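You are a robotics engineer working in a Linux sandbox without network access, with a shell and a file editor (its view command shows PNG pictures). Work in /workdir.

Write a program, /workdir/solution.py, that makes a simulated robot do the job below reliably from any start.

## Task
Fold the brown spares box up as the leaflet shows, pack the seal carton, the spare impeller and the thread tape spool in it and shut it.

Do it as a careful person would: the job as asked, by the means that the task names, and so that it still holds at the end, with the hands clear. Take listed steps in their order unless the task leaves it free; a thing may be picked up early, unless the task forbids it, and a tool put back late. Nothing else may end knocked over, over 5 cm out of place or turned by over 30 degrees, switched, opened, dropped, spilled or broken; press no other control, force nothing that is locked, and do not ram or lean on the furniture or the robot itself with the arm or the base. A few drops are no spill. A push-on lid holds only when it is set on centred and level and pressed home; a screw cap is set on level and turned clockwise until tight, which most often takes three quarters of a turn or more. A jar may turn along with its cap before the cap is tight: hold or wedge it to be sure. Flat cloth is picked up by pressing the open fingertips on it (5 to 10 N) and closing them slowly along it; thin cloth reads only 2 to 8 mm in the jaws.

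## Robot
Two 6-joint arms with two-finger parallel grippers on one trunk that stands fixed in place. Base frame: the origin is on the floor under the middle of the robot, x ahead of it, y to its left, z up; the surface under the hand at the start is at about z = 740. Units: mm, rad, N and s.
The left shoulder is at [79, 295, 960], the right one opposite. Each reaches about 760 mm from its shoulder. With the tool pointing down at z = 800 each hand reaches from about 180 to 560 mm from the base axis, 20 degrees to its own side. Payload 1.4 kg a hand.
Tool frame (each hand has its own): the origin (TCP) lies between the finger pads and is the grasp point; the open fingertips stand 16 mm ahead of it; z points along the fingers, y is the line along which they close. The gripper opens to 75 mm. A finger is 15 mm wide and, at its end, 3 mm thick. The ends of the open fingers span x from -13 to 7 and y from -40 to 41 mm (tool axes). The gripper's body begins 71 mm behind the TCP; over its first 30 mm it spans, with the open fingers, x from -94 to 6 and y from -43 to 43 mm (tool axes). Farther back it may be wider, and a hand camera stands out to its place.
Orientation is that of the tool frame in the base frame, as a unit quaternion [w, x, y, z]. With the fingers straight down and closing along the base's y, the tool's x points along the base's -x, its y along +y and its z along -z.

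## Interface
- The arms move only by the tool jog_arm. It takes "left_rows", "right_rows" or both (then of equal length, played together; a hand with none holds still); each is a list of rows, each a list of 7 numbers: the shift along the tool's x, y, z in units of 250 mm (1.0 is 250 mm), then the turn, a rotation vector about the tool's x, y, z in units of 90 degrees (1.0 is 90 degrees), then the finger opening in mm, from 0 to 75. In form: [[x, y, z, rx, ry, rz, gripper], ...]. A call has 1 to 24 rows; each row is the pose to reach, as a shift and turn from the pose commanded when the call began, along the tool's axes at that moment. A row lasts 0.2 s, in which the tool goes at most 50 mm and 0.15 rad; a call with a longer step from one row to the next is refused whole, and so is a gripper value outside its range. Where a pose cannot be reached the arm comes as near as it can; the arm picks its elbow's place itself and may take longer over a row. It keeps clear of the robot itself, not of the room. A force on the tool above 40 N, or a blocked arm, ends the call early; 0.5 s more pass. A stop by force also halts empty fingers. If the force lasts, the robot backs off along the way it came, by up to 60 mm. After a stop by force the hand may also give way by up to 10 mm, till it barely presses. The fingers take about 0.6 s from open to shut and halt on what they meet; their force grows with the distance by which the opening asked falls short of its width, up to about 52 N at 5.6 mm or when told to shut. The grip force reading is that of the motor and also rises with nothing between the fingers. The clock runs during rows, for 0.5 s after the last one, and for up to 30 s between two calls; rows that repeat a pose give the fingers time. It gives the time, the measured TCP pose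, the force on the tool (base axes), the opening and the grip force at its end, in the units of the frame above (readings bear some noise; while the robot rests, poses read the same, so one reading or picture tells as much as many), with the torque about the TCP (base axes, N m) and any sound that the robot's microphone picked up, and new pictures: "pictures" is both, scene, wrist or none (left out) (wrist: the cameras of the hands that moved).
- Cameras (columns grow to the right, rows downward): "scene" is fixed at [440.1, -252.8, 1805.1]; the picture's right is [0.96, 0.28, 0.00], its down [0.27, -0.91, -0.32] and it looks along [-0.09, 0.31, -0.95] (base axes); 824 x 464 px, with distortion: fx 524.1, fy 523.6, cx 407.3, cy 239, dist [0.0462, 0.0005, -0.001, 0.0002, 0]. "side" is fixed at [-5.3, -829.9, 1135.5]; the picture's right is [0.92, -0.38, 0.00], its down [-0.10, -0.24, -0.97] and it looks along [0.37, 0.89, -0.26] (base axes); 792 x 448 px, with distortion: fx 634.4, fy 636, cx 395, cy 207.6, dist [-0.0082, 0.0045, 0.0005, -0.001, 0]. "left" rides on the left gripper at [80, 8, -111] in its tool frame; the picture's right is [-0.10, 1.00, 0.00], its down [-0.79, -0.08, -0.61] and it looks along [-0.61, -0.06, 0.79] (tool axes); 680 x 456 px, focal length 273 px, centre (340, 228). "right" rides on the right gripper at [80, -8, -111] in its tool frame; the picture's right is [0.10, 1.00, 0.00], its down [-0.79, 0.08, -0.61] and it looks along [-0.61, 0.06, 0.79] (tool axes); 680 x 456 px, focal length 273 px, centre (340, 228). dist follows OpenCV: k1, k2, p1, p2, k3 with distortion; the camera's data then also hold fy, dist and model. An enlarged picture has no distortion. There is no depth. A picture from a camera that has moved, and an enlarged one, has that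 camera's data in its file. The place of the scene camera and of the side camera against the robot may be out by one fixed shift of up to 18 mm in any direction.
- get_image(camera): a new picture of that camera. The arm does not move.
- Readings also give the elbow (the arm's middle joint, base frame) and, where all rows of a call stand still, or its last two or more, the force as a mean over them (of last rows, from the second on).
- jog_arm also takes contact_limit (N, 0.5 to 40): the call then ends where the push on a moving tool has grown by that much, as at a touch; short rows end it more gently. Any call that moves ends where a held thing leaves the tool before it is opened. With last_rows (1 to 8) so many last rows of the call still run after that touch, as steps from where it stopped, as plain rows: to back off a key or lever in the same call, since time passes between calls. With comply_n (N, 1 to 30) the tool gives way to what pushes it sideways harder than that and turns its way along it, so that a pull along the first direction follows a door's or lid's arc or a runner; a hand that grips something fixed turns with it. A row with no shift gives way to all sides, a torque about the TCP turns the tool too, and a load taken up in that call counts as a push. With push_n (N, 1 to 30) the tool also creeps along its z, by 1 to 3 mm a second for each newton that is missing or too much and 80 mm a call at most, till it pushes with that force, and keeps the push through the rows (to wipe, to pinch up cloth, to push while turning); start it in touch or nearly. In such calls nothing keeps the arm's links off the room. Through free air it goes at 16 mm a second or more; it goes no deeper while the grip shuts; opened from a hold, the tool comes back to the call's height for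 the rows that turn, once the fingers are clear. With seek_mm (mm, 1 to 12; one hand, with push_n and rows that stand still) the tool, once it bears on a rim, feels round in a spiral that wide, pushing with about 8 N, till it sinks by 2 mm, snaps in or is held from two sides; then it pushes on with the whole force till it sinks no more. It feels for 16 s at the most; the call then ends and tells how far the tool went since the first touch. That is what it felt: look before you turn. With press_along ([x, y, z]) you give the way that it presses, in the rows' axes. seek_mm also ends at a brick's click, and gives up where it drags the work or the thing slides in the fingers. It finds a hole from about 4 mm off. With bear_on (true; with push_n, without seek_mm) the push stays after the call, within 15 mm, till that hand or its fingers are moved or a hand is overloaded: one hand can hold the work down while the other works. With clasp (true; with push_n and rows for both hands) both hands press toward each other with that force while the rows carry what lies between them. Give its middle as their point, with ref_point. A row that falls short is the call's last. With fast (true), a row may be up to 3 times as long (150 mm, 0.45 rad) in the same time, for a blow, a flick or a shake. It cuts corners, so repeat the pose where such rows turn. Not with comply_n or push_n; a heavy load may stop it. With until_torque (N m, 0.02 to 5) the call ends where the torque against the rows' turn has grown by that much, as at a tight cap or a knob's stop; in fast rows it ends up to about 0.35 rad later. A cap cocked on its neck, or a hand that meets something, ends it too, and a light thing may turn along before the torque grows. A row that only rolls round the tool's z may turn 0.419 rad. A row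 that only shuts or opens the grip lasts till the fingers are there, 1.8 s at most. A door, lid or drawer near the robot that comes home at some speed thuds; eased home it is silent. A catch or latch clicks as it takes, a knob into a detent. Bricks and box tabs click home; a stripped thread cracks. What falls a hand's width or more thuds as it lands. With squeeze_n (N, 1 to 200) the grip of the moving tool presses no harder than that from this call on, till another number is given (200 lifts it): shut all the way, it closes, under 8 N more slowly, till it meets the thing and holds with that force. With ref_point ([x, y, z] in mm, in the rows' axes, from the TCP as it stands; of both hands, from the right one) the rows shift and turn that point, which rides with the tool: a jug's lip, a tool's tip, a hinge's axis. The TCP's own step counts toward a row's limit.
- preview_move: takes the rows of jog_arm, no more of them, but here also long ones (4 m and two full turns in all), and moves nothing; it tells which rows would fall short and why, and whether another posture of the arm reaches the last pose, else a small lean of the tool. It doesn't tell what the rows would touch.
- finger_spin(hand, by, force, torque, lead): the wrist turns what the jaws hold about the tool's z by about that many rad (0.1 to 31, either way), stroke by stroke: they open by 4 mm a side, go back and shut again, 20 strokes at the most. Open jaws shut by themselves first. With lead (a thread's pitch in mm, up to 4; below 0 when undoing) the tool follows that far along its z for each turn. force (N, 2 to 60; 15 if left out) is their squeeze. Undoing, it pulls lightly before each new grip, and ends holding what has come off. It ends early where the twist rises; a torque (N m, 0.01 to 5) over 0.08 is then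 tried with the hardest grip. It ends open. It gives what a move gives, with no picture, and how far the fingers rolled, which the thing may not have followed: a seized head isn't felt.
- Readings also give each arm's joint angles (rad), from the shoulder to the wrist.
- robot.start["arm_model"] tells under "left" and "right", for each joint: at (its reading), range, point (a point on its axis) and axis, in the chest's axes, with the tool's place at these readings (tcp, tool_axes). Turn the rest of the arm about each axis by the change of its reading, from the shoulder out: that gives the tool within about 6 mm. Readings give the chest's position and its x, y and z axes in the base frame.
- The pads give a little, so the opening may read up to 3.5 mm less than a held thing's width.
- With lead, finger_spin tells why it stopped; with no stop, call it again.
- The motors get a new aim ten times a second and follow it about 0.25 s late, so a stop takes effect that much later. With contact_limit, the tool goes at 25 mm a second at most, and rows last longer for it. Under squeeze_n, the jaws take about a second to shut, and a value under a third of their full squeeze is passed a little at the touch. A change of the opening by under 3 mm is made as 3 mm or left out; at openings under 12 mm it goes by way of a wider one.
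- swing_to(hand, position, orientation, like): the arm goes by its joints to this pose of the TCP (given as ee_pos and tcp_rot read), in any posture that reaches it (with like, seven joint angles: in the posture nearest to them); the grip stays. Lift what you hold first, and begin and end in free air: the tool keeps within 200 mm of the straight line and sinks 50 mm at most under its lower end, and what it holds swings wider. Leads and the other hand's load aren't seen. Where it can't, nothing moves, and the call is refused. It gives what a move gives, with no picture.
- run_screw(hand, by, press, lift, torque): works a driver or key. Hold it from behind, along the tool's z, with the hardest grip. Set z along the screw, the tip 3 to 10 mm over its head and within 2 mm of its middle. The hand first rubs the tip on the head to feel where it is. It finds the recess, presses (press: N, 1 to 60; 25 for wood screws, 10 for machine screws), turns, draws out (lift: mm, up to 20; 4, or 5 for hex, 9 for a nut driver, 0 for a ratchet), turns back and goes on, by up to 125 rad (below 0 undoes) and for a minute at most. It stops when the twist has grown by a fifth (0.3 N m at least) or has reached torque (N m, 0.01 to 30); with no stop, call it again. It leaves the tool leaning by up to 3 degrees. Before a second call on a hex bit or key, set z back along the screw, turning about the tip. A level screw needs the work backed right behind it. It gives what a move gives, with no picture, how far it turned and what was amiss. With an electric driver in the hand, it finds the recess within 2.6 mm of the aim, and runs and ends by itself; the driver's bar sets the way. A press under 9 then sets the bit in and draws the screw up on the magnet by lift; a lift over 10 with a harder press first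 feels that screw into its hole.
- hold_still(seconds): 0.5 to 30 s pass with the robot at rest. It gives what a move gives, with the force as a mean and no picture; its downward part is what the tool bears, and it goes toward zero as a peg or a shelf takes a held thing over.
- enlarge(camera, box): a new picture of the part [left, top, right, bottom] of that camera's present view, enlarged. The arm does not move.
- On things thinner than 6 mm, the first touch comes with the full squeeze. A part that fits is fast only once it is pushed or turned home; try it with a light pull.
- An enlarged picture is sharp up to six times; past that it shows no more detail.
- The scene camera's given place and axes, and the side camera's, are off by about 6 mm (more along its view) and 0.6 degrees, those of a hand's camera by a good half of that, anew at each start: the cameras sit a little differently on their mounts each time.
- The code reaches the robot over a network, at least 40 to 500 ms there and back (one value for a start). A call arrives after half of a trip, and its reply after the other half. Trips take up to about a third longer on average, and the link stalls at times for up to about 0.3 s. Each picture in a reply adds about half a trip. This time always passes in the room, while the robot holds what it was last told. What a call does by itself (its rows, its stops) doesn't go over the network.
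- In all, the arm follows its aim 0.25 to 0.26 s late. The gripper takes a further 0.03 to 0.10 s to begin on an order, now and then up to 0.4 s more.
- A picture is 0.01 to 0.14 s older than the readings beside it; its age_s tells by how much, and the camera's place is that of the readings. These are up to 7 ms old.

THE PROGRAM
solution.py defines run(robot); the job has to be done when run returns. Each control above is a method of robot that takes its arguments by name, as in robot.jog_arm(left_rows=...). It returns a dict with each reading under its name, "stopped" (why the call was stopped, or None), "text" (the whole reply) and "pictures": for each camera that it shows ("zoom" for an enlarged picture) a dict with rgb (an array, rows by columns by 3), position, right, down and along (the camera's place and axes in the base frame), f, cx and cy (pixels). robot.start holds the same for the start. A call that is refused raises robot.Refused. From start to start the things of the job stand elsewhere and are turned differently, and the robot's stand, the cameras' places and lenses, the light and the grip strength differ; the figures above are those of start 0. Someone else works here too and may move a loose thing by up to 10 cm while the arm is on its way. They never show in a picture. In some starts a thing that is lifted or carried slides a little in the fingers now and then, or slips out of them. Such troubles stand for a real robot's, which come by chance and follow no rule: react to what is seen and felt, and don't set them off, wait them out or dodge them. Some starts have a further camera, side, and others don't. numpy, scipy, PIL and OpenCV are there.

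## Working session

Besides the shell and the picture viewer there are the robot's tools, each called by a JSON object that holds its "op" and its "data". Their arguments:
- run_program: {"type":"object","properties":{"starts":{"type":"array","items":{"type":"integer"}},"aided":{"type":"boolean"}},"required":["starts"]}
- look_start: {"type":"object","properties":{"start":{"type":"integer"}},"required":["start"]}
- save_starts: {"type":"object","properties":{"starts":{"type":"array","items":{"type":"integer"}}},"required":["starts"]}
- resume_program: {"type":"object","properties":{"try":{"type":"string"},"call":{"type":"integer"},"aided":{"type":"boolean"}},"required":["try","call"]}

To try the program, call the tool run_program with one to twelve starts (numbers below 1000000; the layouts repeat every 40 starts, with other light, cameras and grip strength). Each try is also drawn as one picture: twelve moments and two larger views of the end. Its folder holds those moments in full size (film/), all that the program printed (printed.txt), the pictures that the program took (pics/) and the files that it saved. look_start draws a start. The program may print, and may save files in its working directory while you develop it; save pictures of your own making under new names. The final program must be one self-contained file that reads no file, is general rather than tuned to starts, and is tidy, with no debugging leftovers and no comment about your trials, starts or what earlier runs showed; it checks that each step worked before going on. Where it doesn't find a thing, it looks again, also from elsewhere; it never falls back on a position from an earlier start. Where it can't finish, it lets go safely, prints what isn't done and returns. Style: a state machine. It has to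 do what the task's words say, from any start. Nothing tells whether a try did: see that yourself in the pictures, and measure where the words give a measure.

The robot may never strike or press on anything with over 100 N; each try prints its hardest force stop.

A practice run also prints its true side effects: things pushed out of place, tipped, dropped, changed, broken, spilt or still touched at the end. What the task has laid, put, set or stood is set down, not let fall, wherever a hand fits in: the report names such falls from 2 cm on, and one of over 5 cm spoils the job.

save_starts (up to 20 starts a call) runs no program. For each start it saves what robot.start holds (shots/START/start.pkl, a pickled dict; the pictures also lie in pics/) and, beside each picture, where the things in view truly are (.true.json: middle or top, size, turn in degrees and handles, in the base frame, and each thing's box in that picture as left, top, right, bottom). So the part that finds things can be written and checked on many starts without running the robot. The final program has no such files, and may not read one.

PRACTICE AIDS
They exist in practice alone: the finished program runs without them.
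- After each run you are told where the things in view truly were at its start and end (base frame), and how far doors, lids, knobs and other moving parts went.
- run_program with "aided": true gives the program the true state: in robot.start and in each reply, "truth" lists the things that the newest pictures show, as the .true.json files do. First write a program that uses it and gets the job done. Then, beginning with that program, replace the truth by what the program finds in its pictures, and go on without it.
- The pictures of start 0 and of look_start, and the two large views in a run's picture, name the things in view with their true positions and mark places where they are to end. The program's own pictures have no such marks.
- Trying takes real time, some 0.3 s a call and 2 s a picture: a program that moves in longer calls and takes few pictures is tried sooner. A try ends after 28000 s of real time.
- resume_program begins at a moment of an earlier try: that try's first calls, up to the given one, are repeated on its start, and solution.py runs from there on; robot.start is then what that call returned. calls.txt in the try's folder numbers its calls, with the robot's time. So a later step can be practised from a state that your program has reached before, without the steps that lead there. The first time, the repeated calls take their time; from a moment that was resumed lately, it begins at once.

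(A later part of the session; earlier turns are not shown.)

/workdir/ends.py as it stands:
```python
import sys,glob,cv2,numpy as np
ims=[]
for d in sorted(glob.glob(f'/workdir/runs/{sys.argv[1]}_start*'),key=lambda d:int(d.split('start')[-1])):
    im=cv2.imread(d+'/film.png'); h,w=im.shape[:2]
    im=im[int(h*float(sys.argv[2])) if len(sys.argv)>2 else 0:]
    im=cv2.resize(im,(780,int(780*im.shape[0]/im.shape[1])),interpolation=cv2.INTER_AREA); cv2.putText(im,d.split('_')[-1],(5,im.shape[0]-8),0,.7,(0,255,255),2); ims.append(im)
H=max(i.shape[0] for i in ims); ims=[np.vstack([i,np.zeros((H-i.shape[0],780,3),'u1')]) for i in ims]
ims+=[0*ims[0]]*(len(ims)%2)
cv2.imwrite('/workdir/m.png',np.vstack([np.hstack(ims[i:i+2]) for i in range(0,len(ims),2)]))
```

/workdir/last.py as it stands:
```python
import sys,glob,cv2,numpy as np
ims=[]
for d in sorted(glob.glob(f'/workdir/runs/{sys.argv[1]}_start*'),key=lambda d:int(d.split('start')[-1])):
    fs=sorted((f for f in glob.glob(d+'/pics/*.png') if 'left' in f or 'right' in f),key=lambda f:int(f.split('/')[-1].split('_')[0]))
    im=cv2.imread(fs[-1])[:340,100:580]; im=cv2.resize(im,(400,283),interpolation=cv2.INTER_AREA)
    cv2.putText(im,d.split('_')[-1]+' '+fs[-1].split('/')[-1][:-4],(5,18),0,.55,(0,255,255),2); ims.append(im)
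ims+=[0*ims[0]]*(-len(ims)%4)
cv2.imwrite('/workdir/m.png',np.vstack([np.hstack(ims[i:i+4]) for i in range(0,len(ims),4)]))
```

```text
truly, parts that move: brown spares box right side turns from 90 (shut) to 0 (open) degrees: -0 at the start, -0 to 146.3 on the way, 88.8 at the end; brown spares box right lid wing turns from 90 (shut) to 0 (open) degrees: 0 at the start, 0 to 149.5 on the way, 88.3 at the end; brown spares box right front ear turns from 90 (shut) to 0 (open) degrees: -0 at the start, -23.1 to 147.6 on the way, 89.6 at the end; brown spares box right back ear turns from 90 (shut) to 0 (open) degrees: 0 at the start, -23.4 to 147.6 on the way, 90 at the end; brown spares box front wall turns from 90 (shut) to 0 (open) degrees: -0 at the start, -0.6 to 90.5 on the way, 89.6 at the end; brown spares box wall top turns from 90 (shut) to 0 (open) degrees: -0 at the start, -1.4 to 97.8 on the way, 80.6 at the end; brown spares box lid turns from 90 (shut) to 0 (open) degrees: -0 at the start, -3.6 to 95.2 on the way, 95.2 at the end; brown spares box back wall turns from 90 (shut) to 0 (open) degrees: -0 at the start, -0.9 to 90.4 on the way, 87.9 at the end
The box is folded, packed and shut.

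start 373: the program ran to its end; ended at 1500 s after 602 calls; force stops 0; side effects: none; picture: runs/132_start373/film.png
truly, at the start (base frame, mm): brown spares box middle [406.0, 45.0, 741.0], turned 13.0 degrees; seal carton middle [405.0, -351.0, 752.0], turned 149.0 degrees; brown spares box inside top [406.0, 47.0, 743.0], turned 13.0 degrees; spare impeller middle [544.0, -158.0, 751.0], turned 3.0 degrees; thread tape spool middle [392.0, -239.0, 749.0], turned 73.0 degrees; brown spares box left side middle [295.0, 19.0, 741.0], turned to -0.0 degrees (shut 90.0, open 0.0); brown spares box left back ear middle [274.0, 109.0, 741.0], turned to 0.0 degrees (shut 90.0, open 0.0); brown spares box left front ear middle [317.0, -71.0, 741.0], turned to -0.0 degrees (shut 90.0, open 0.0); brown spares box back wall middle [385.0, 137.0, 741.0], turned to -0.0 degrees (shut 90.0, open 0.0); brown spares box left lid wing middle [264.0, 203.0, 741.0], turned to 0.0 degrees (shut 90.0, open 0.0); brown spares box inner wall middle [442.0, -106.0, 741.0], turned to -0.0 degrees (shut 90.0, open 0.0); brown spares box front wall middle [428.0, -47.0, 741.0], turned to -0.0 degrees (shut 90.0, open 0.0); brown spares box lid middle [364.0, 224.0, 741.0], turned to -0.0 degrees (shut 90.0, open 0.0); brown spares box wall top middle [435.0, -77.0, 741.0], turned to -0.0 degrees (shut 90.0, open 0.0); brown spares box right side middle [517.0, 71.0, 741.0], turned to -0.0 degrees (shut 90.0, open 0.0); brown spares box right back ear middle [496.0, 161.0, 741.0], turned to 0.0 degrees (shut 90.0, open 0.0)
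truly, at the end (base frame, mm): brown spares box middle [468.0, 149.0, 741.0], turned 6.0 degrees; seal carton middle [418.0, 131.0, 755.0], turned 95.0 degrees; brown spares box inside top [468.0, 150.0, 743.0], turned 6.0 degrees; spare impeller middle [463.0, 170.0, 754.0], turned 25.0 degrees; thread tape spool middle [509.0, 140.0, 752.0], turned 171.0 degrees; brown spares box left back ear middle [405.0, 206.0, 769.0], turned to 89.5 degrees (shut 90.0, open 0.0); brown spares box back wall middle [462.0, 216.0, 769.0], turned to 87.8 degrees (shut 90.0, open 0.0); brown spares box left lid wing middle [386.0, 146.0, 773.0], turned to 88.3 degrees (shut 90.0, open 0.0); brown spares box left side middle [382.0, 140.0, 769.0], turned to 89.7 degrees (shut 90.0, open 0.0); brown spares box lid middle [468.0, 156.0, 794.0], turned to 94.5 degrees (shut 90.0, open 0.0); brown spares box right back ear middle [519.0, 217.0, 769.0], turned to 89.5 degrees (shut 90.0, open 0.0)
truly, parts that move: brown spares box left side turns from 90 (shut) to 0 (open) degrees: -0 at the start, -0 to 146.2 on the way, 89.7 at the end; brown spares box left back ear turns from 90 (shut) to 0 (open) degrees: 0 at the start, -23.2 to 148 on the way, 89.5 at the end; brown spares box left front ear turns from 90 (shut) to 0 (open) degrees: -0 at the start, -22.9 to 148.2 on the way, 89.6 at the end; brown spares box back wall turns from 90 (shut) to 0 (open) degrees: -0 at the start, -1.2 to 90.4 on the way, 87.8 at the end; brown spares box left lid wing turns from 90 (shut) to 0 (open) degrees: 0 at the start, 0 to 148.4 on the way, 88.3 at the end; brown spares box inner wall turns from 90 (shut) to 0 (open) degrees: -0 at the start, -0 to 108.1 on the way, 99.6 at the end; brown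 spares box front wall turns from 90 (shut) to 0 (open) degrees: -0 at the start, -2.9 to 90.5 on the way, 89.6 at the end; brown spares box lid turns from 90 (shut) to 0 (open) degrees: -0 at the start, -3.2 to 94.5 on the way, 94.5 at the end
The box is folded, packed and shut.

start 374: the program ran to its end; ended at 1828 s after 730 calls; force stops 0; side effects: none; picture: runs/132_start374/film.png
truly, at the start (base frame, mm): brown spares box middle [440.0, 138.0, 741.0], turned -22.0 degrees; seal carton middle [588.0, -73.0, 752.0], turned -12.0 degrees; brown spares box inside top [440.0, 140.0, 743.0], turned -22.0 degrees; spare impeller middle [418.0, -308.0, 751.0], turned 178.0 degrees; thread tape spool middle [494.0, -140.0, 749.0], turned 44.0 degrees; brown spares box left side middle [333.0, 180.0, 741.0], turned to -0.0 degrees (shut 90.0, open 0.0); brown spares box left back ear middle [367.0, 266.0, 741.0], turned to 0.0 degrees (shut 90.0, open 0.0); brown spares box left front ear middle [300.0, 94.0, 741.0], turned to -0.0 degrees (shut 90.0, open 0.0); brown spares box back wall middle [474.0, 226.0, 741.0], turned to -0.0 degrees (shut 90.0, open 0.0); brown spares box front wall middle [405.0, 50.0, 741.0], turned to -0.0 degrees (shut 90.0, open 0.0); brown spares box wall top middle [394.0, 22.0, 741.0], turned to -0.0 degrees (shut 90.0, open 0.0); brown spares box left lid wing middle [413.0, 349.0, 741.0], turned to 0.0 degrees (shut 90.0, open 0.0); brown spares box inner wall middle [382.0, -7.0, 741.0], turned to -0.0 degrees (shut 90.0, open 0.0); brown spares box lid middle [507.0, 309.0, 741.0], turned to -0.0 degrees (shut 90.0, open 0.0); brown spares box right side middle [546.0, 96.0, 741.0], turned to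 -0.0 degrees (shut 90.0, open 0.0); brown spares box right back ear middle [580.0, 182.0, 741.0], turned to 0.0 degrees (shut 90.0, open 0.0)
truly, at the end (base frame, mm): brown spares box middle [439.0, 261.0, 741.0], turned 22.0 degrees; seal carton middle [399.0, 232.0, 755.0], turned 112.0 degrees; brown spares box inside top [438.0, 262.0, 743.0], turned 22.0 degrees; spare impeller middle [431.0, 279.0, 754.0], turned -54.0 degrees; thread tape spool middle [487.0, 267.0, 752.0], turned 68.0 degrees; brown spares box left back ear middle [362.0, 298.0, 769.0], turned to 89.5 degrees (shut 90.0, open 0.0); brown spares box back wall middle [413.0, 323.0, 769.0], turned to 87.9 degrees (shut 90.0, open 0.0); brown spares box lid middle [436.0, 267.0, 793.0], turned to 95.2 degrees (shut 90.0, open 0.0); brown spares box right back ear middle [468.0, 341.0, 769.0], turned to 89.5 degrees (shut 90.0, open 0.0); brown spares box left lid wing middle [361.0, 234.0, 773.0], turned to 88.1 degrees (shut 90.0, open 0.0); brown spares box left side middle [359.0, 228.0, 769.0], turned to 89.8 degrees (shut 90.0, open 0.0); brown spares box right lid wing middle [513.0, 297.0, 773.0], turned to 88.7 degrees (shut 90.0, open 0.0); brown spares box right side middle [519.0, 294.0, 769.0], turned to 89.8 degrees (shut 90.0, open 0.0); brown spares box wall top middle [463.0, 202.0, 797.0], turned to 79.8 degrees (shut 90.0, open 0.0); brown spares box left front ear middle [410.0, 180.0, 769.0], turned to 89.6 degrees (shut 90.0, open 0.0); brown spares box lid flap middle [460.0, 210.0, 767.0], turned to 84.6 degrees (shut 90.0, open 0.0)
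truly, parts that move: brown spares box left side turns from 90 (shut) to 0 (open) degrees: -0 at the start, -0 to 146 on the way, 89.8 at the end; brown spares box left back ear turns from 90 (shut) to 0 (open) degrees: 0 at the start, -22.6 to 147.9 on the way, 89.5 at the end; brown spares box left front ear turns from 90 (shut) to 0 (open) degrees: -0 at the start, -22.4 to 148.5 on the way, 89.6 at the end; brown spares box back wall turns from 90 (shut) to 0 (open) degrees: -0 at the start, -1.3 to 90.4 on the way, 87.9 at the end; brown spares box front wall turns from 90 (shut) to 0 (open) degrees: -0 at the start, -2 to 90.4 on the way, 89.6 at the end; brown spares box wall top turns from 90 (shut) to 0 (open) degrees: -0 at the start, -1.3 to 99.9 on the way, 79.8 at the end; brown spares box left lid wing turns from 90 (shut) to 0 (open) degrees: 0 at the start, 0 to 139.8 on the way, 88.1 at the end; brown spares box inner wall turns from 90 (shut) to 0 (open) degrees: -0 at the start, -0 to 110.3 on the way, 99.4 at the end
While standing the sides up: the box does not look as expected.
While packing the parts: the thread tape spool is not between the fingers.
The box is folded, packed and shut.

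start 375: the program ran to its end; ended at 1457 s after 596 calls; force stops 0; side effects: none; picture: runs/132_start375/film.png
truly, at the start (base frame, mm): brown spares box middle [422.0, 42.0, 741.0], turned 34.0 degrees; seal carton middle [326.0, -178.0, 752.0], turned -99.0 degrees; brown spares box inside top [421.0, 43.0, 743.0], turned 34.0 degrees; spare impeller middle [545.0, -195.0, 751.0], turned -108.0 degrees; thread tape spool middle [392.0, -341.0, 749.0], turned 55.0 degrees; brown spares box left back ear middle [276.0, 56.0, 741.0], turned to 0.0 degrees (shut 90.0, open 0.0); brown spares box left side middle [327.0, -21.0, 741.0], turned to -0.0 degrees (shut 90.0, open 0.0); brown spares box left lid wing middle [234.0, 140.0, 741.0], turned to 0.0 degrees (shut 90.0, open 0.0); brown spares box back wall middle [370.0, 120.0, 741.0], turned to -0.0 degrees (shut 90.0, open 0.0); brown spares box left front ear middle [378.0, -99.0, 741.0], turned to -0.0 degrees (shut 90.0, open 0.0); brown spares box lid middle [321.0, 194.0, 741.0], turned to -0.0 degrees (shut 90.0, open 0.0); brown spares box front wall middle [474.0, -37.0, 741.0], turned to -0.0 degrees (shut 90.0, open 0.0); brown spares box wall top middle [491.0, -63.0, 741.0], turned to -0.0 degrees (shut 90.0, open 0.0); brown spares box lid flap middle [275.0, 265.0, 741.0], turned to -0.0 degrees (shut 90.0, open 0.0); brown spares box right back ear middle [466.0, 182.0, 741.0], turned to 0.0 degrees (shut 90.0, open 0.0); brown spares box right side middle [518.0, 105.0, 741.0], turned to -0.0 degrees (shut 90.0, open 0.0)
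truly, at the end (base frame, mm): brown spares box middle [477.0, 22.0, 741.0], turned -19.0 degrees; seal carton middle [421.0, 28.0, 755.0], turned -110.0 degrees; brown spares box inside top [477.0, 24.0, 743.0], turned -19.0 degrees; spare impeller middle [480.0, 53.0, 754.0], turned -122.0 degrees; thread tape spool middle [515.0, -9.0, 752.0], turned 111.0 degrees; brown spares box left back ear middle [444.0, 101.0, 769.0], turned to 89.5 degrees (shut 90.0, open 0.0)
truly, parts that move: brown spares box left back ear turns from 90 (shut) to 0 (open) degrees: 0 at the start, -22 to 148 on the way, 89.5 at the end; brown spares box left side turns from 90 (shut) to 0 (open) degrees: -0 at the start, -0 to 145.8 on the way, 89.7 at the end; brown spares box left lid wing turns from 90 (shut) to 0 (open) degrees: 0 at the start, 0 to 148.7 on the way, 88.5 at the end; brown spares box back wall turns from 90 (shut) to 0 (open) degrees: -0 at the start, -1.1 to 90.4 on the way, 89.4 at the end; brown spares box left front ear turns from 90 (shut) to 0 (open) degrees: -0 at the start, -21.8 to 147.7 on the way, 89.6 at the end; brown spares box lid turns from 90 (shut) to 0 (open) degrees: -0 at the start, -3.1 to 94.1 on the way, 94.1 at the end; brown spares box front wall turns from 90 (shut) to 0 (open) degrees: -0 at the start, -0.4 to 90.4 on the way, 89.6 at the end; brown spares box wall top turns from 90 (shut) to 0 (open) degrees: -0 at the start, -1.3 to 97.6 on the way, 80 at the end
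While packing the parts: the spare impeller has been moved.
The box is folded, packed and shut.

start 376: the program ran to its end; ended at 2008 s after 716 calls; force stops 0; side effects: none; picture: runs/132_start376/film.png
truly, at the start (base frame, mm): brown spares box middle [467.0, 158.0, 741.0], turned -9.0 degrees; seal carton middle [424.0, -114.0, 752.0], turned -102.0 degrees; brown spares box inside top [467.0, 159.0, 743.0], turned -9.0 degrees; spare impeller middle [623.0, -53.0, 751.0], turned -101.0 degrees; thread tape spool middle [578.0, -142.0, 749.0], turned 11.0 degrees; brown spares box left side middle [355.0, 176.0, 741.0], turned to -0.0 degrees (shut 90.0, open 0.0); brown spares box left front ear middle [340.0, 85.0, 741.0], turned to -0.0 degrees (shut 90.0, open 0.0); brown spares box left back ear middle [370.0, 267.0, 741.0], turned to 0.0 degrees (shut 90.0, open 0.0); brown spares box inner wall middle [442.0, 4.0, 741.0], turned to -0.0 degrees (shut 90.0, open 0.0); brown spares box front wall middle [452.0, 65.0, 741.0], turned to -0.0 degrees (shut 90.0, open 0.0); brown spares box wall top middle [447.0, 34.0, 741.0], turned to -0.0 degrees (shut 90.0, open 0.0); brown spares box back wall middle [482.0, 251.0, 741.0], turned to -0.0 degrees (shut 90.0, open 0.0); brown spares box left lid wing middle [396.0, 358.0, 741.0], turned to 0.0 degrees (shut 90.0, open 0.0); brown spares box lid middle [497.0, 338.0, 741.0], turned to -0.0 degrees (shut 90.0, open 0.0); brown spares box right side middle [580.0, 139.0, 741.0], turned to -0.0 degrees (shut 90.0, open 0.0); brown spares box right front ear middle [565.0, 48.0, 741.0], turned to -0.0 degrees (shut 90.0, open 0.0)
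truly, at the end (base frame, mm): brown spares box middle [385.0, 22.0, 741.0], turned -168.0 degrees; seal carton middle [435.0, 45.0, 755.0], turned -77.0 degrees; brown spares box inside top [386.0, 20.0, 743.0], turned -168.0 degrees; spare impeller middle [396.0, -9.0, 754.0], turned 140.0 degrees; thread tape spool middle [341.0, 21.0, 752.0], turned 26.0 degrees; brown spares box wall top middle [372.0, 84.0, 797.0], turned to 78.7 degrees (shut 90.0, open 0.0); brown spares box front wall middle [371.0, 87.0, 769.0], turned to 89.6 degrees (shut 90.0, open 0.0); brown spares box right front ear middle [316.0, 71.0, 769.0], turned to 89.6 degrees (shut 90.0, open 0.0); brown spares box inner wall middle [372.0, 80.0, 771.0], turned to 100.4 degrees (shut 90.0, open 0.0); brown spares box lid flap middle [373.0, 76.0, 769.0], turned to 85.6 degrees (shut 90.0, open 0.0); brown spares box left front ear middle [427.0, 96.0, 769.0], turned to 89.6 degrees (shut 90.0, open 0.0)
truly, parts that move: brown spares box left side turns from 90 (shut) to 0 (open) degrees: -0 at the start, -0 to 146.5 on the way, 88.7 at the end; brown spares box left front ear turns from 90 (shut) to 0 (open) degrees: -0 at the start, -23.7 to 148.3 on the way, 89.6 at the end; brown spares box left back ear turns from 90 (shut) to 0 (open) degrees: 0 at the start, -23.9 to 147.7 on the way, 90 at the end; brown spares box inner wall turns from 90 (shut) to 0 (open) degrees: -0 at the start, -0 to 109.3 on the way, 100.4 at the end; brown spares box front wall turns from 90 (shut) to 0 (open) degrees: -0 at the start, -1.1 to 90.5 on the way, 89.6 at the end; brown spares box wall top turns from 90 (shut) to 0 (open) degrees: -0 at the start, -1.5 to 97.7 on the way, 78.7 at the end; brown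 spares box back wall turns from 90 (shut) to 0 (open) degrees: -0 at the start, -3.5 to 90.5 on the way, 87.8 at the end; brown spares box left lid wing turns from 90 (shut) to 0 (open) degrees: 0 at the start, 0 to 149.7 on the way, 88.9 at the end
While standing the sides up: the box does not look as expected.
While packing the parts: the thread tape spool is not between the fingers.
The box is folded, packed and shut.

start 377: the program ran to its end; ended at 1685 s after 704 calls; force stops 0; side effects: none; picture: runs/132_start377/film.png
truly, at the start (base frame, mm): brown spares box middle [501.0, 168.0, 741.0], turned 6.0 degrees; seal carton middle [492.0, -160.0, 752.0], turned -97.0 degrees; brown spares box inside top [501.0, 170.0, 743.0], turned 6.0 degrees; spare impeller middle [474.0, -79.0, 751.0], turned -96.0 degrees; thread tape spool middle [711.0, -24.0, 749.0], turned -173.0 degrees; brown spares box left side middle [388.0, 157.0, 741.0], turned to -0.0 degrees (shut 90.0, open 0.0); brown spares box left back ear middle [379.0, 249.0, 741.0], turned to 0.0 degrees (shut 90.0, open 0.0); brown spares box left front ear middle [397.0, 65.0, 741.0], turned to -0.0 degrees (shut 90.0, open 0.0); brown spares box inner wall middle [517.0, 14.0, 741.0], turned to -0.0 degrees (shut 90.0, open 0.0); brown spares box left lid wing middle [381.0, 344.0, 741.0], turned to 0.0 degrees (shut 90.0, open 0.0); brown spares box wall top middle [514.0, 44.0, 741.0], turned to -0.0 degrees (shut 90.0, open 0.0); brown spares box back wall middle [492.0, 262.0, 741.0], turned to -0.0 degrees (shut 90.0, open 0.0); brown spares box front wall middle [511.0, 75.0, 741.0], turned to -0.0 degrees (shut 90.0, open 0.0); brown spares box lid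 middle [484.0, 351.0, 741.0], turned to -0.0 degrees (shut 90.0, open 0.0); brown spares box right side middle [615.0, 180.0, 741.0], turned to -0.0 degrees (shut 90.0, open 0.0); brown spares box lid flap middle [475.0, 435.0, 741.0], turned to -0.0 degrees (shut 90.0, open 0.0)
truly, at the end (base frame, mm): brown spares box middle [400.0, 15.0, 741.0], turned -13.0 degrees; seal carton middle [344.0, 15.0, 755.0], turned -103.0 degrees; brown spares box inside top [401.0, 17.0, 743.0], turned -13.0 degrees; spare impeller middle [403.0, 38.0, 754.0], turned 129.0 degrees; thread tape spool middle [437.0, -3.0, 752.0], turned 170.0 degrees; brown spares box left back ear middle [358.0, 90.0, 769.0], turned to 89.5 degrees (shut 90.0, open 0.0)
truly, parts that move: brown spares box left side turns from 90 (shut) to 0 (open) degrees: -0 at the start, -0 to 147.4 on the way, 89.7 at the end; brown spares box left back ear turns from 90 (shut) to 0 (open) degrees: 0 at the start, -26.7 to 148.1 on the way, 89.5 at the end; brown spares box left front ear turns from 90 (shut) to 0 (open) degrees: -0 at the start, -26.4 to 148.1 on the way, 89.6 at the end; brown spares box inner wall turns from 90 (shut) to 0 (open) degrees: -0 at the start, -0.4 to 109.4 on the way, 99.4 at the end; brown spares box left lid wing turns from 90 (shut) to 0 (open) degrees: 0 at the start, 0 to 148.8 on the way, 88.5 at the end; brown spares box wall top turns from 90 (shut) to 0 (open) degrees: -0 at the start, -1.8 to 97.8 on the way, 79.8 at the end; brown spares box back wall turns from 90 (shut) to 0 (open) degrees: -0 at the start, -1.5 to 90.5 on the way, 87.8 at the end; brown spares box front wall turns from 90 (shut) to 0 (open) degrees: -0 at the start, -1.2 to 90.5 on the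 way, 89.6 at the end
While packing the parts: the thread tape spool is not between the fingers.
The box is folded, packed and shut.

start 378: the program ran to its end; ended at 1735 s after 682 calls; force stops 0; side effects: none; picture: runs/132_start378/film.png
truly, at the start (base frame, mm): brown spares box middle [421.0, 259.0, 741.0], turned -4.0 degrees; seal carton middle [406.0, 10.0, 752.0], turned 30.0 degrees; brown spares box inside top [421.0, 261.0, 743.0], turned -4.0 degrees; spare impeller middle [557.0, -11.0, 751.0], turned -172.0 degrees; thread tape spool middle [622.0, -150.0, 749.0], turned 175.0 degrees; brown spares box left side middle [307.0, 267.0, 741.0], turned to -0.0 degrees (shut 90.0, open 0.0); brown spares box left back ear middle [314.0, 360.0, 741.0], turned to 0.0 degrees (shut 90.0, open 0.0); brown spares box left front ear middle [300.0, 175.0, 741.0], turned to -0.0 degrees (shut 90.0, open 0.0); brown spares box back wall middle [428.0, 353.0, 741.0], turned to -0.0 degrees (shut 90.0, open 0.0); brown spares box front wall middle [414.0, 165.0, 741.0], turned to -0.0 degrees (shut 90.0, open 0.0); brown spares box wall top middle [411.0, 134.0, 741.0], turned to -0.0 degrees (shut 90.0, open 0.0); brown spares box left lid wing middle [332.0, 452.0, 741.0], turned to 0.0 degrees (shut 90.0, open 0.0); brown spares box inner wall middle [409.0, 104.0, 741.0], turned to -0.0 degrees (shut 90.0, open 0.0); brown spares box lid middle [434.0, 442.0, 741.0], turned to -0.0 degrees (shut 90.0, open 0.0); brown spares box right side middle [534.0, 250.0, 741.0], turned to -0.0 degrees (shut 90.0, open 0.0); brown spares box right back ear middle [541.0, 343.0, 741.0], turned to 0.0 degrees (shut 90.0, open 0.0)
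truly, at the end (base frame, mm): brown spares box middle [428.0, 237.0, 741.0], turned 26.0 degrees; seal carton middle [385.0, 204.0, 755.0], turned 116.0 degrees; brown spares box inside top [427.0, 238.0, 743.0], turned 26.0 degrees; spare impeller middle [417.0, 254.0, 754.0], turned 53.0 degrees; thread tape spool middle [469.0, 244.0, 752.0], turned -70.0 degrees; brown spares box left back ear middle [349.0, 268.0, 769.0], turned to 89.5 degrees (shut 90.0, open 0.0); brown spares box back wall middle [398.0, 297.0, 769.0], turned to 87.8 degrees (shut 90.0, open 0.0); brown spares box right back ear middle [451.0, 319.0, 769.0], turned to 89.5 degrees (shut 90.0, open 0.0); brown spares box lid middle [425.0, 243.0, 794.0], turned to 94.7 degrees (shut 90.0, open 0.0); brown spares box left lid wing middle [352.0, 205.0, 773.0], turned to 89.0 degrees (shut 90.0, open 0.0); brown spares box left side middle [350.0, 198.0, 769.0], turned to 89.7 degrees (shut 90.0, open 0.0); brown spares box right lid wing middle [500.0, 278.0, 773.0], turned to 89.2 degrees (shut 90.0, open 0.0); brown spares box right side middle [506.0, 275.0, 769.0], turned to 89.7 degrees (shut 90.0, open 0.0); brown spares box wall top middle [456.0, 180.0, 797.0], turned to 79.2 degrees (shut 90.0, open 0.0); brown spares box lid flap middle [453.0, 187.0, 768.0], turned to 85.1 degrees (shut 90.0, open 0.0); brown spares box left front ear middle [405.0, 155.0, 769.0], turned to 89.6 degrees (shut 90.0, open 0.0)
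truly, parts that move: brown spares box left side turns from 90 (shut) to 0 (open) degrees: -0 at the start, -0 to 146.1 on the way, 89.7 at the end; brown spares box left back ear turns from 90 (shut) to 0 (open) degrees: 0 at the start, -22.7 to 148.3 on the way, 89.5 at the end; brown spares box left front ear turns from 90 (shut) to 0 (open) degrees: -0 at the start, -22.4 to 147.6 on the way, 89.6 at the end; brown spares box back wall turns from 90 (shut) to 0 (open) degrees: -0 at the start, -1.2 to 90.4 on the way, 87.8 at the end; brown spares box front wall turns from 90 (shut) to 0 (open) degrees: -0 at the start, -2.8 to 90.5 on the way, 89.6 at the end; brown spares box wall top turns from 90 (shut) to 0 (open) degrees: -0 at the start, -1.3 to 96.3 on the way, 79.2 at the end; brown spares box left lid wing turns from 90 (shut) to 0 (open) degrees: 0 at the start, 0 to 149.1 on the way, 89 at the end; brown spares box inner wall turns from 90 (shut) to 0 (open) degrees: -0 at the start, -0.4 to 110.2 on the way, 100 at the end
While standing the sides up: the box does not look as expected.
While rolling the front wall over the ears: a move was stopped: stopped in row 4 (right hand): the arm was blocked (hand on something outside); the commanded pose is now the measured one.
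The box is folded, packed and shut.
```

```bash
cd /workdir && python last.py 132; python ends.py 132 .62; ls runs/132_start371 runs/132_start371/film; ls runs/132_start371/pics | tail -40; cat runs/132_start371/printed.txt
```

```text
runs/132_start371:
calls.txt
film
film.png
pics
printed.txt
solution.py

runs/132_start371/film:
00_0s.png
01_82s.png
02_248s.png
03_479s.png
04_741s.png
05_985s.png
06_1206s.png
07_1517s.png
08_1605s.png
09_1722s.png
10_1815s.png
11_1929s.png
690_scene.json
690_scene.png
695_scene.json
695_scene.png
697_left.json
697_left.png
701_right.json
701_right.png
705_left.json
705_left.png
707_left.json
707_left.png
708_scene.json
708_scene.png
713_scene.json
713_scene.png
715_left.json
715_left.png
719_right.json
719_right.png
723_left.json
723_left.png
725_left.json
725_left.png
726_scene.json
726_scene.png
727_scene.json
727_scene.png
729_left.json
729_left.png
733_left.json
733_left.png
734_scene.json
734_scene.png
739_right.json
739_right.png
743_left.json
743_left.png
763_left.json
763_left.png
While packing the parts: the spare impeller has slipped out of the fingers.
While packing the parts: the box leaves the hand no room.
While packing the parts: the box leaves the hand no room.
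While packing the parts: the box leaves the hand no room.
The box is folded, packed and shut.
```

View /workdir/runs/132_start371/film.png

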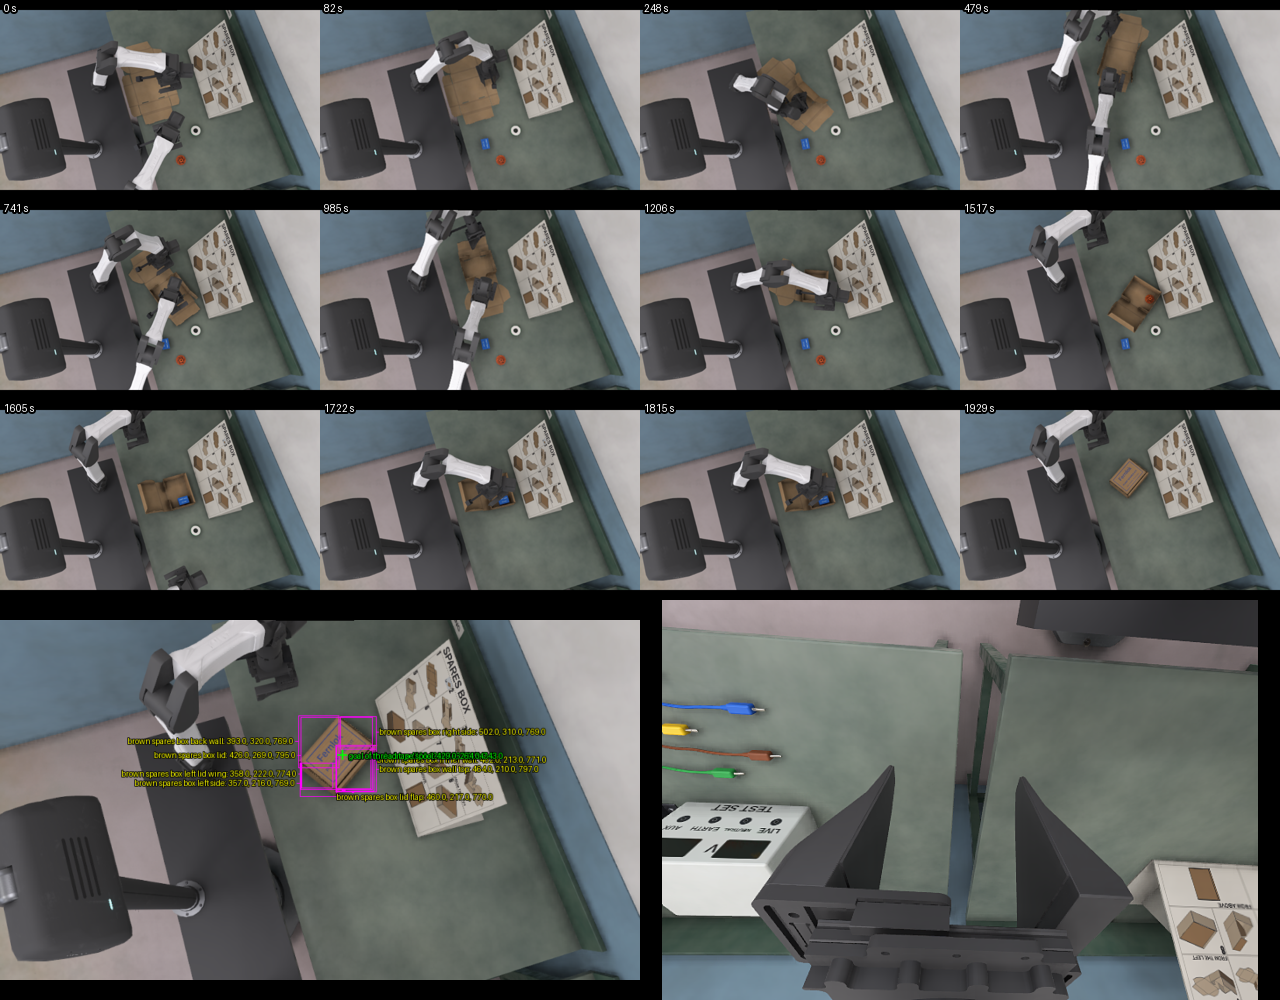

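```bash
cd /workdir && ls runs/132_start371/pics/*.png | awk -F/ '{print $NF}' | awk -F_ '$1>=560' | tr '\n' ' '; echo; sed -n '540,730p' runs/132_start371/calls.txt | cut -c1-170 | head -200
```

```text
570_left.png 577_left.png 584_scene.png 586_left.png 591_right.png 594_scene.png 595_scene.png 598_left.png 602_left.png 603_scene.png 605_left.png 610_left.png 615_left.png 626_left.png 629_scene.png 631_left.png 634_right.png 635_scene.png 638_left.png 648_left.png 653_left.png 664_left.png 667_left.png 669_left.png 672_left.png 673_scene.png 677_scene.png 679_left.png 683_right.png 687_left.png 689_left.png 690_scene.png 695_scene.png 697_left.png 701_right.png 705_left.png 707_left.png 708_scene.png 713_scene.png 715_left.png 719_right.png 723_left.png 725_left.png 726_scene.png 727_scene.png 729_left.png 733_left.png 734_scene.png 739_right.png 743_left.png 763_left.png 
540 1476.1 s jog_arm
541 1478.3 s jog_arm
542 1480.6 s jog_arm
543 1481.5 s swing_to
544 1487.2 s jog_arm
545 1489.9 s jog_arm
546 1490.1 s get_image
547 1495.0 s jog_arm
548 1495.2 s get_image
549 1500.0 s jog_arm
550 1500.9 s swing_to
551 1506.6 s jog_arm
552 1508.4 s jog_arm
553 1508.7 s get_image
554 1514.8 s jog_arm
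555 1516.5 s jog_arm
556 1516.7 s get_image
557 1517.3 s get_image
558 1523.7 s jog_arm
559 1524.8 s jog_arm
560 1525.1 s get_image
561 1528.7 s jog_arm
562 1531.2 s jog_arm
563 1535.0 s jog_arm
564 1535.2 s get_image
565 1535.7 s get_image
566 1541.4 s jog_arm
567 1541.7 s get_image
568 1543.8 s jog_arm
569 1545.2 s jog_arm
570 1546.5 s jog_arm
571 1547.8 s jog_arm
572 1548.1 s get_image
573 1551.7 s jog_arm
574 1553.4 s jog_arm
575 1559.1 s jog_arm
576 1560.5 s jog_arm
577 1560.7 s get_image
578 1561.9 s jog_arm
579 1563.6 s jog_arm
580 1564.8 s jog_arm
581 1566.3 s jog_arm
582 1568.0 s jog_arm
583 1571.4 s jog_arm
584 1573.7 s jog_arm
585 1575.3 s jog_arm
586 1577.7 s jog_arm
587 1578.9 s jog_arm
588 1579.2 s get_image
589 1585.0 s jog_arm
590 1590.2 s jog_arm
591 1590.4 s get_image
592 1594.9 s jog_arm
593 1595.1 s get_image
594 1599.5 s jog_arm
595 1603.7 s jog_arm
596 1603.9 s get_image
597 1604.8 s get_image
598 1610.7 s jog_arm
599 1616.4 s jog_arm
600 1616.6 s get_image
601 1618.7 s jog_arm
602 1619.9 s jog_arm
603 1621.0 s jog_arm
604 1622.1 s jog_arm
605 1623.3 s jog_arm
606 1624.4 s jog_arm
607 1625.6 s jog_arm
608 1626.9 s jog_arm
609 1628.2 s jog_arm
610 1628.5 s get_image
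611 1632.0 s jog_arm
612 1633.6 s jog_arm
613 1639.3 s jog_arm
614 1641.6 s jog_arm
615 1641.9 s get_image
616 1643.1 s jog_arm
617 1644.9 s jog_arm
618 1646.4 s jog_arm
619 1648.2 s jog_arm
620 1649.9 s jog_arm
621 1651.1 s jog_arm
622 1652.2 s jog_arm
623 1653.9 s jog_arm
624 1656.3 s jog_arm
625 1657.4 s jog_arm
626 1657.7 s get_image
627 1663.7 s jog_arm
628 1665.0 s jog_arm
629 1665.2 s get_image
630 1669.7 s jog_arm
631 1669.9 s get_image
632 1675.9 s jog_arm
633 1678.1 s jog_arm
634 1678.3 s get_image
635 1678.8 s get_image
636 1680.9 s jog_arm
637 1683.3 s jog_arm
638 1687.1 s jog_arm
639 1687.3 s get_image
640 1691.8 s jog_arm
641 1692.0 s get_image
642 1696.4 s jog_arm
643 1702.0 s jog_arm
644 1704.1 s jog_arm
645 1704.4 s get_image
646 1710.5 s jog_arm
647 1712.5 s jog_arm
648 1716.7 s jog_arm
649 1717.0 s get_image
650 1721.3 s jog_arm
651 1721.5 s get_image
652 1722.1 s get_image
653 1724.2 s jog_arm
654 1726.6 s jog_arm
655 1732.2 s jog_arm
656 1733.6 s jog_arm
657 1733.8 s get_image
658 1738.3 s jog_arm
659 1738.5 s get_image
660 1742.9 s jog_arm
661 1748.5 s jog_arm
662 1750.7 s jog_arm
663 1750.9 s get_image
664 1757.2 s jog_arm
665 1759.1 s jog_arm
666 1763.3 s jog_arm
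667 1763.5 s get_image
668 1767.9 s jog_arm
669 1768.1 s get_image
670 1768.7 s get_image
671 1770.8 s jog_arm
672 1773.1 s jog_arm
673 1779.0 s jog_arm
674 1780.3 s jog_arm
675 1780.5 s get_image
676 1785.0 s jog_arm
677 1785.2 s get_image
678 1789.6 s jog_arm
679 1795.2 s jog_arm
680 1797.3 s jog_arm
681 1797.6 s get_image
682 1803.7 s jog_arm
683 1805.7 s jog_arm
684 1809.9 s jog_arm
685 1810.1 s get_image
686 1814.5 s jog_arm
687 1814.7 s get_image
688 1815.2 s get_image
689 1815.8 s get_image
690 1820.5 s jog_arm
691 1820.7 s get_image
692 1824.8 s jog_arm
693 1828.1 s jog_arm
694 1831.9 s jog_arm
695 1832.1 s get_image
696 1832.6 s get_image
697 1838.7 s jog_arm
698 1839.7 s jog_arm
699 1845.4 s jog_arm
700 1849.1 s jog_arm
701 1849.3 s get_image
702 1853.7 s jog_arm
703 1854.8 s jog_arm
704 1858.6 s jog_arm
705 1858.8 s get_image
706 1861.5 s jog_arm
707 1864.4 s jog_arm
708 1865.8 s jog_arm
709 1871.5 s hold_still
710 1872.8 s jog_arm
711 1874.0 s jog_arm
712 1875.8 s jog_arm
713 1877.3 s jog_arm
714 1880.1 s jog_arm
715 1885.9 s jog_arm
716 1889.4 s jog_arm
717 1891.6 s jog_arm
718 1893.7 s jog_arm
719 1895.2 s jog_arm
720 1897.5 s jog_arm
721 1899.0 s jog_arm
722 1900.2 s jog_arm
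723 1916.0 s hold_still
724 1920.7 s jog_arm
725 1921.0 s get_image
726 1927.2 s jog_arm
727 1928.5 s jog_arm
```

View /workdir/m.png

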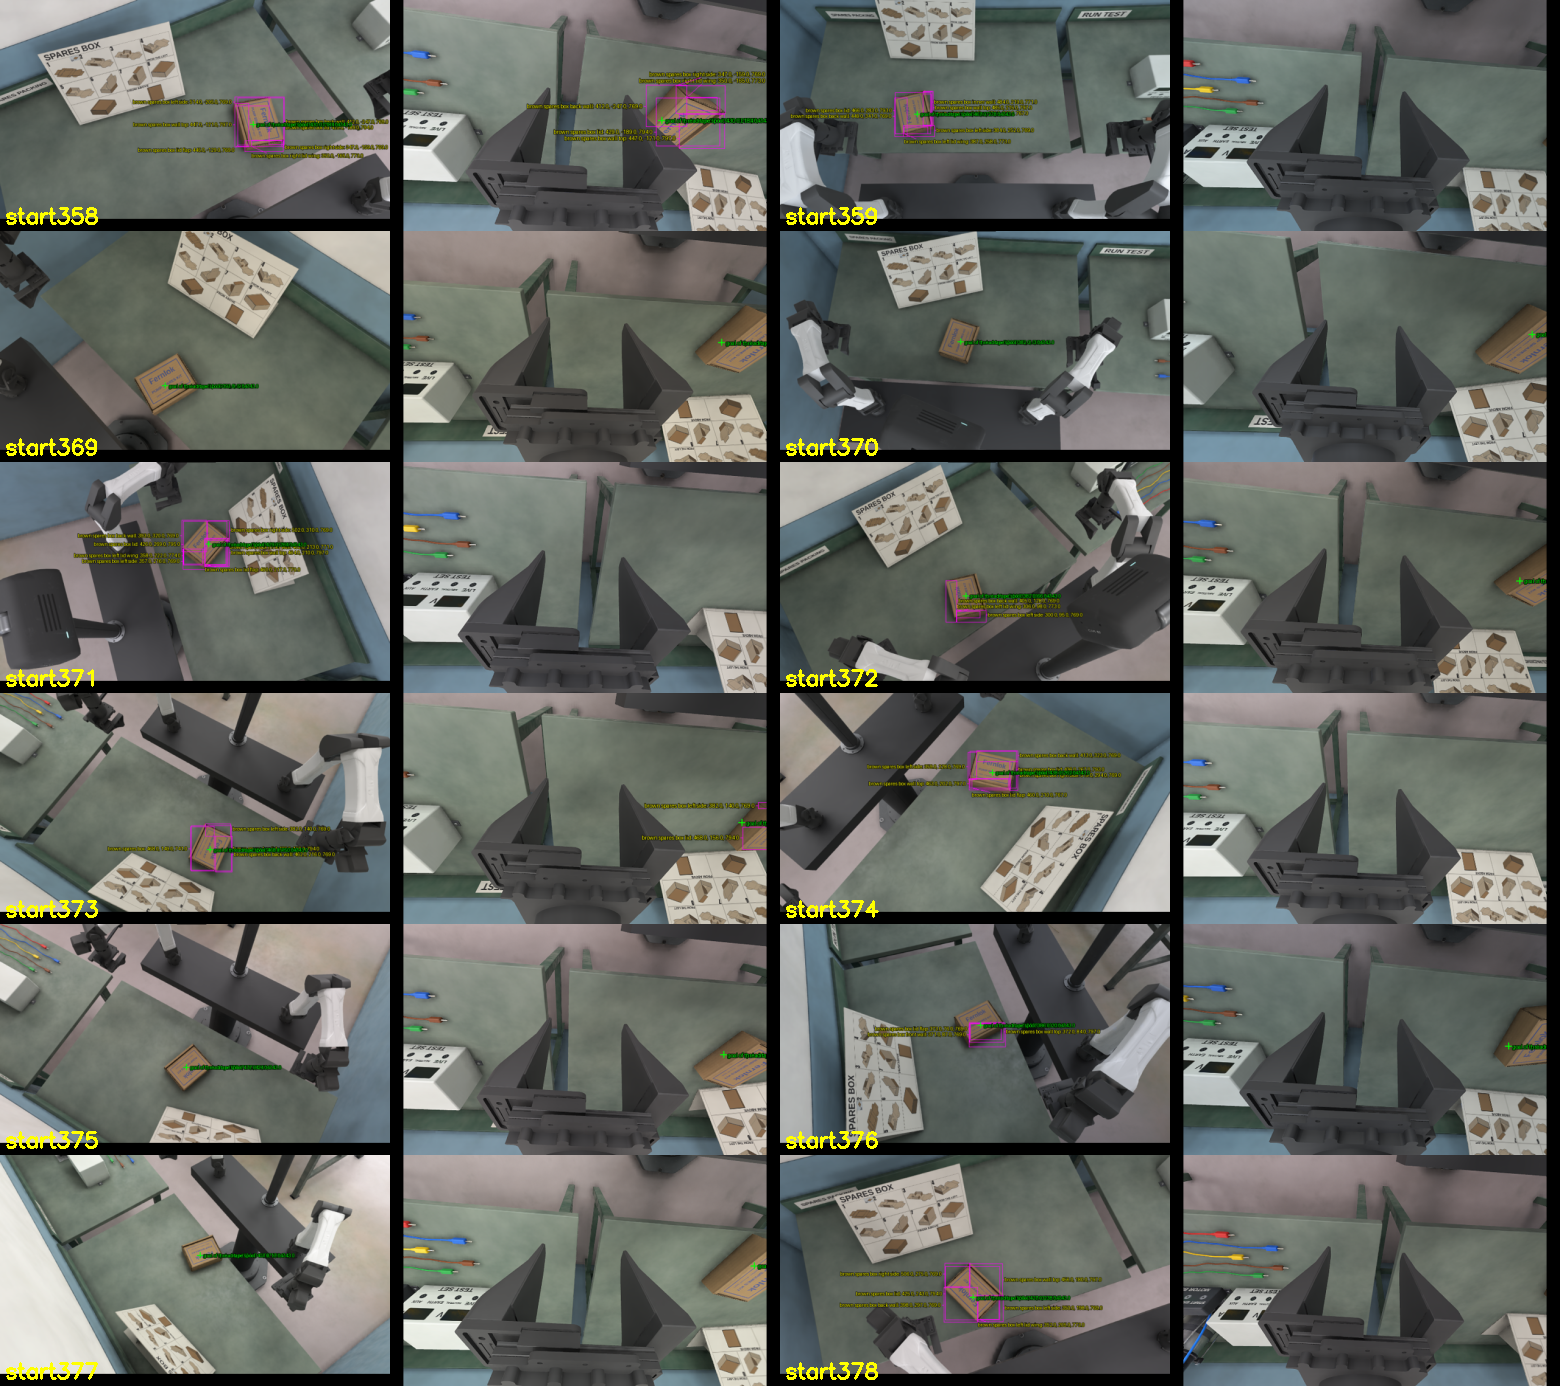

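```bash
cd /workdir && cat > mont371.py <<'E'
import cv2,sys,numpy as np
d=sys.argv[1]; names=sys.argv[3:]; cols=int(sys.argv[2])
ims=[]
for n in names:
    im=cv2.imread(f'{d}/pics/{n}.png'); im=cv2.resize(im,(520,348))
    cv2.putText(im,n,(5,22),0,.7,(0,255,255),2); ims.append(im)
while len(ims)%cols: ims.append(np.zeros_like(ims[0]))
cv2.imwrite('m.png',np.vstack([np.hstack(ims[i:i+cols]) for i in range(0,len(ims),cols)]))
E
python mont371.py runs/132_start371 3 570_left 577_left 586_left 598_left 615_left 626_left 631_left 648_left 653_left 664_left 669_left 679_left 725_left 733_left 763_left; grep -n "leaves the hand no room" solution.py
```

```text
2193:            raise Trouble('the box leaves the hand no room')
```

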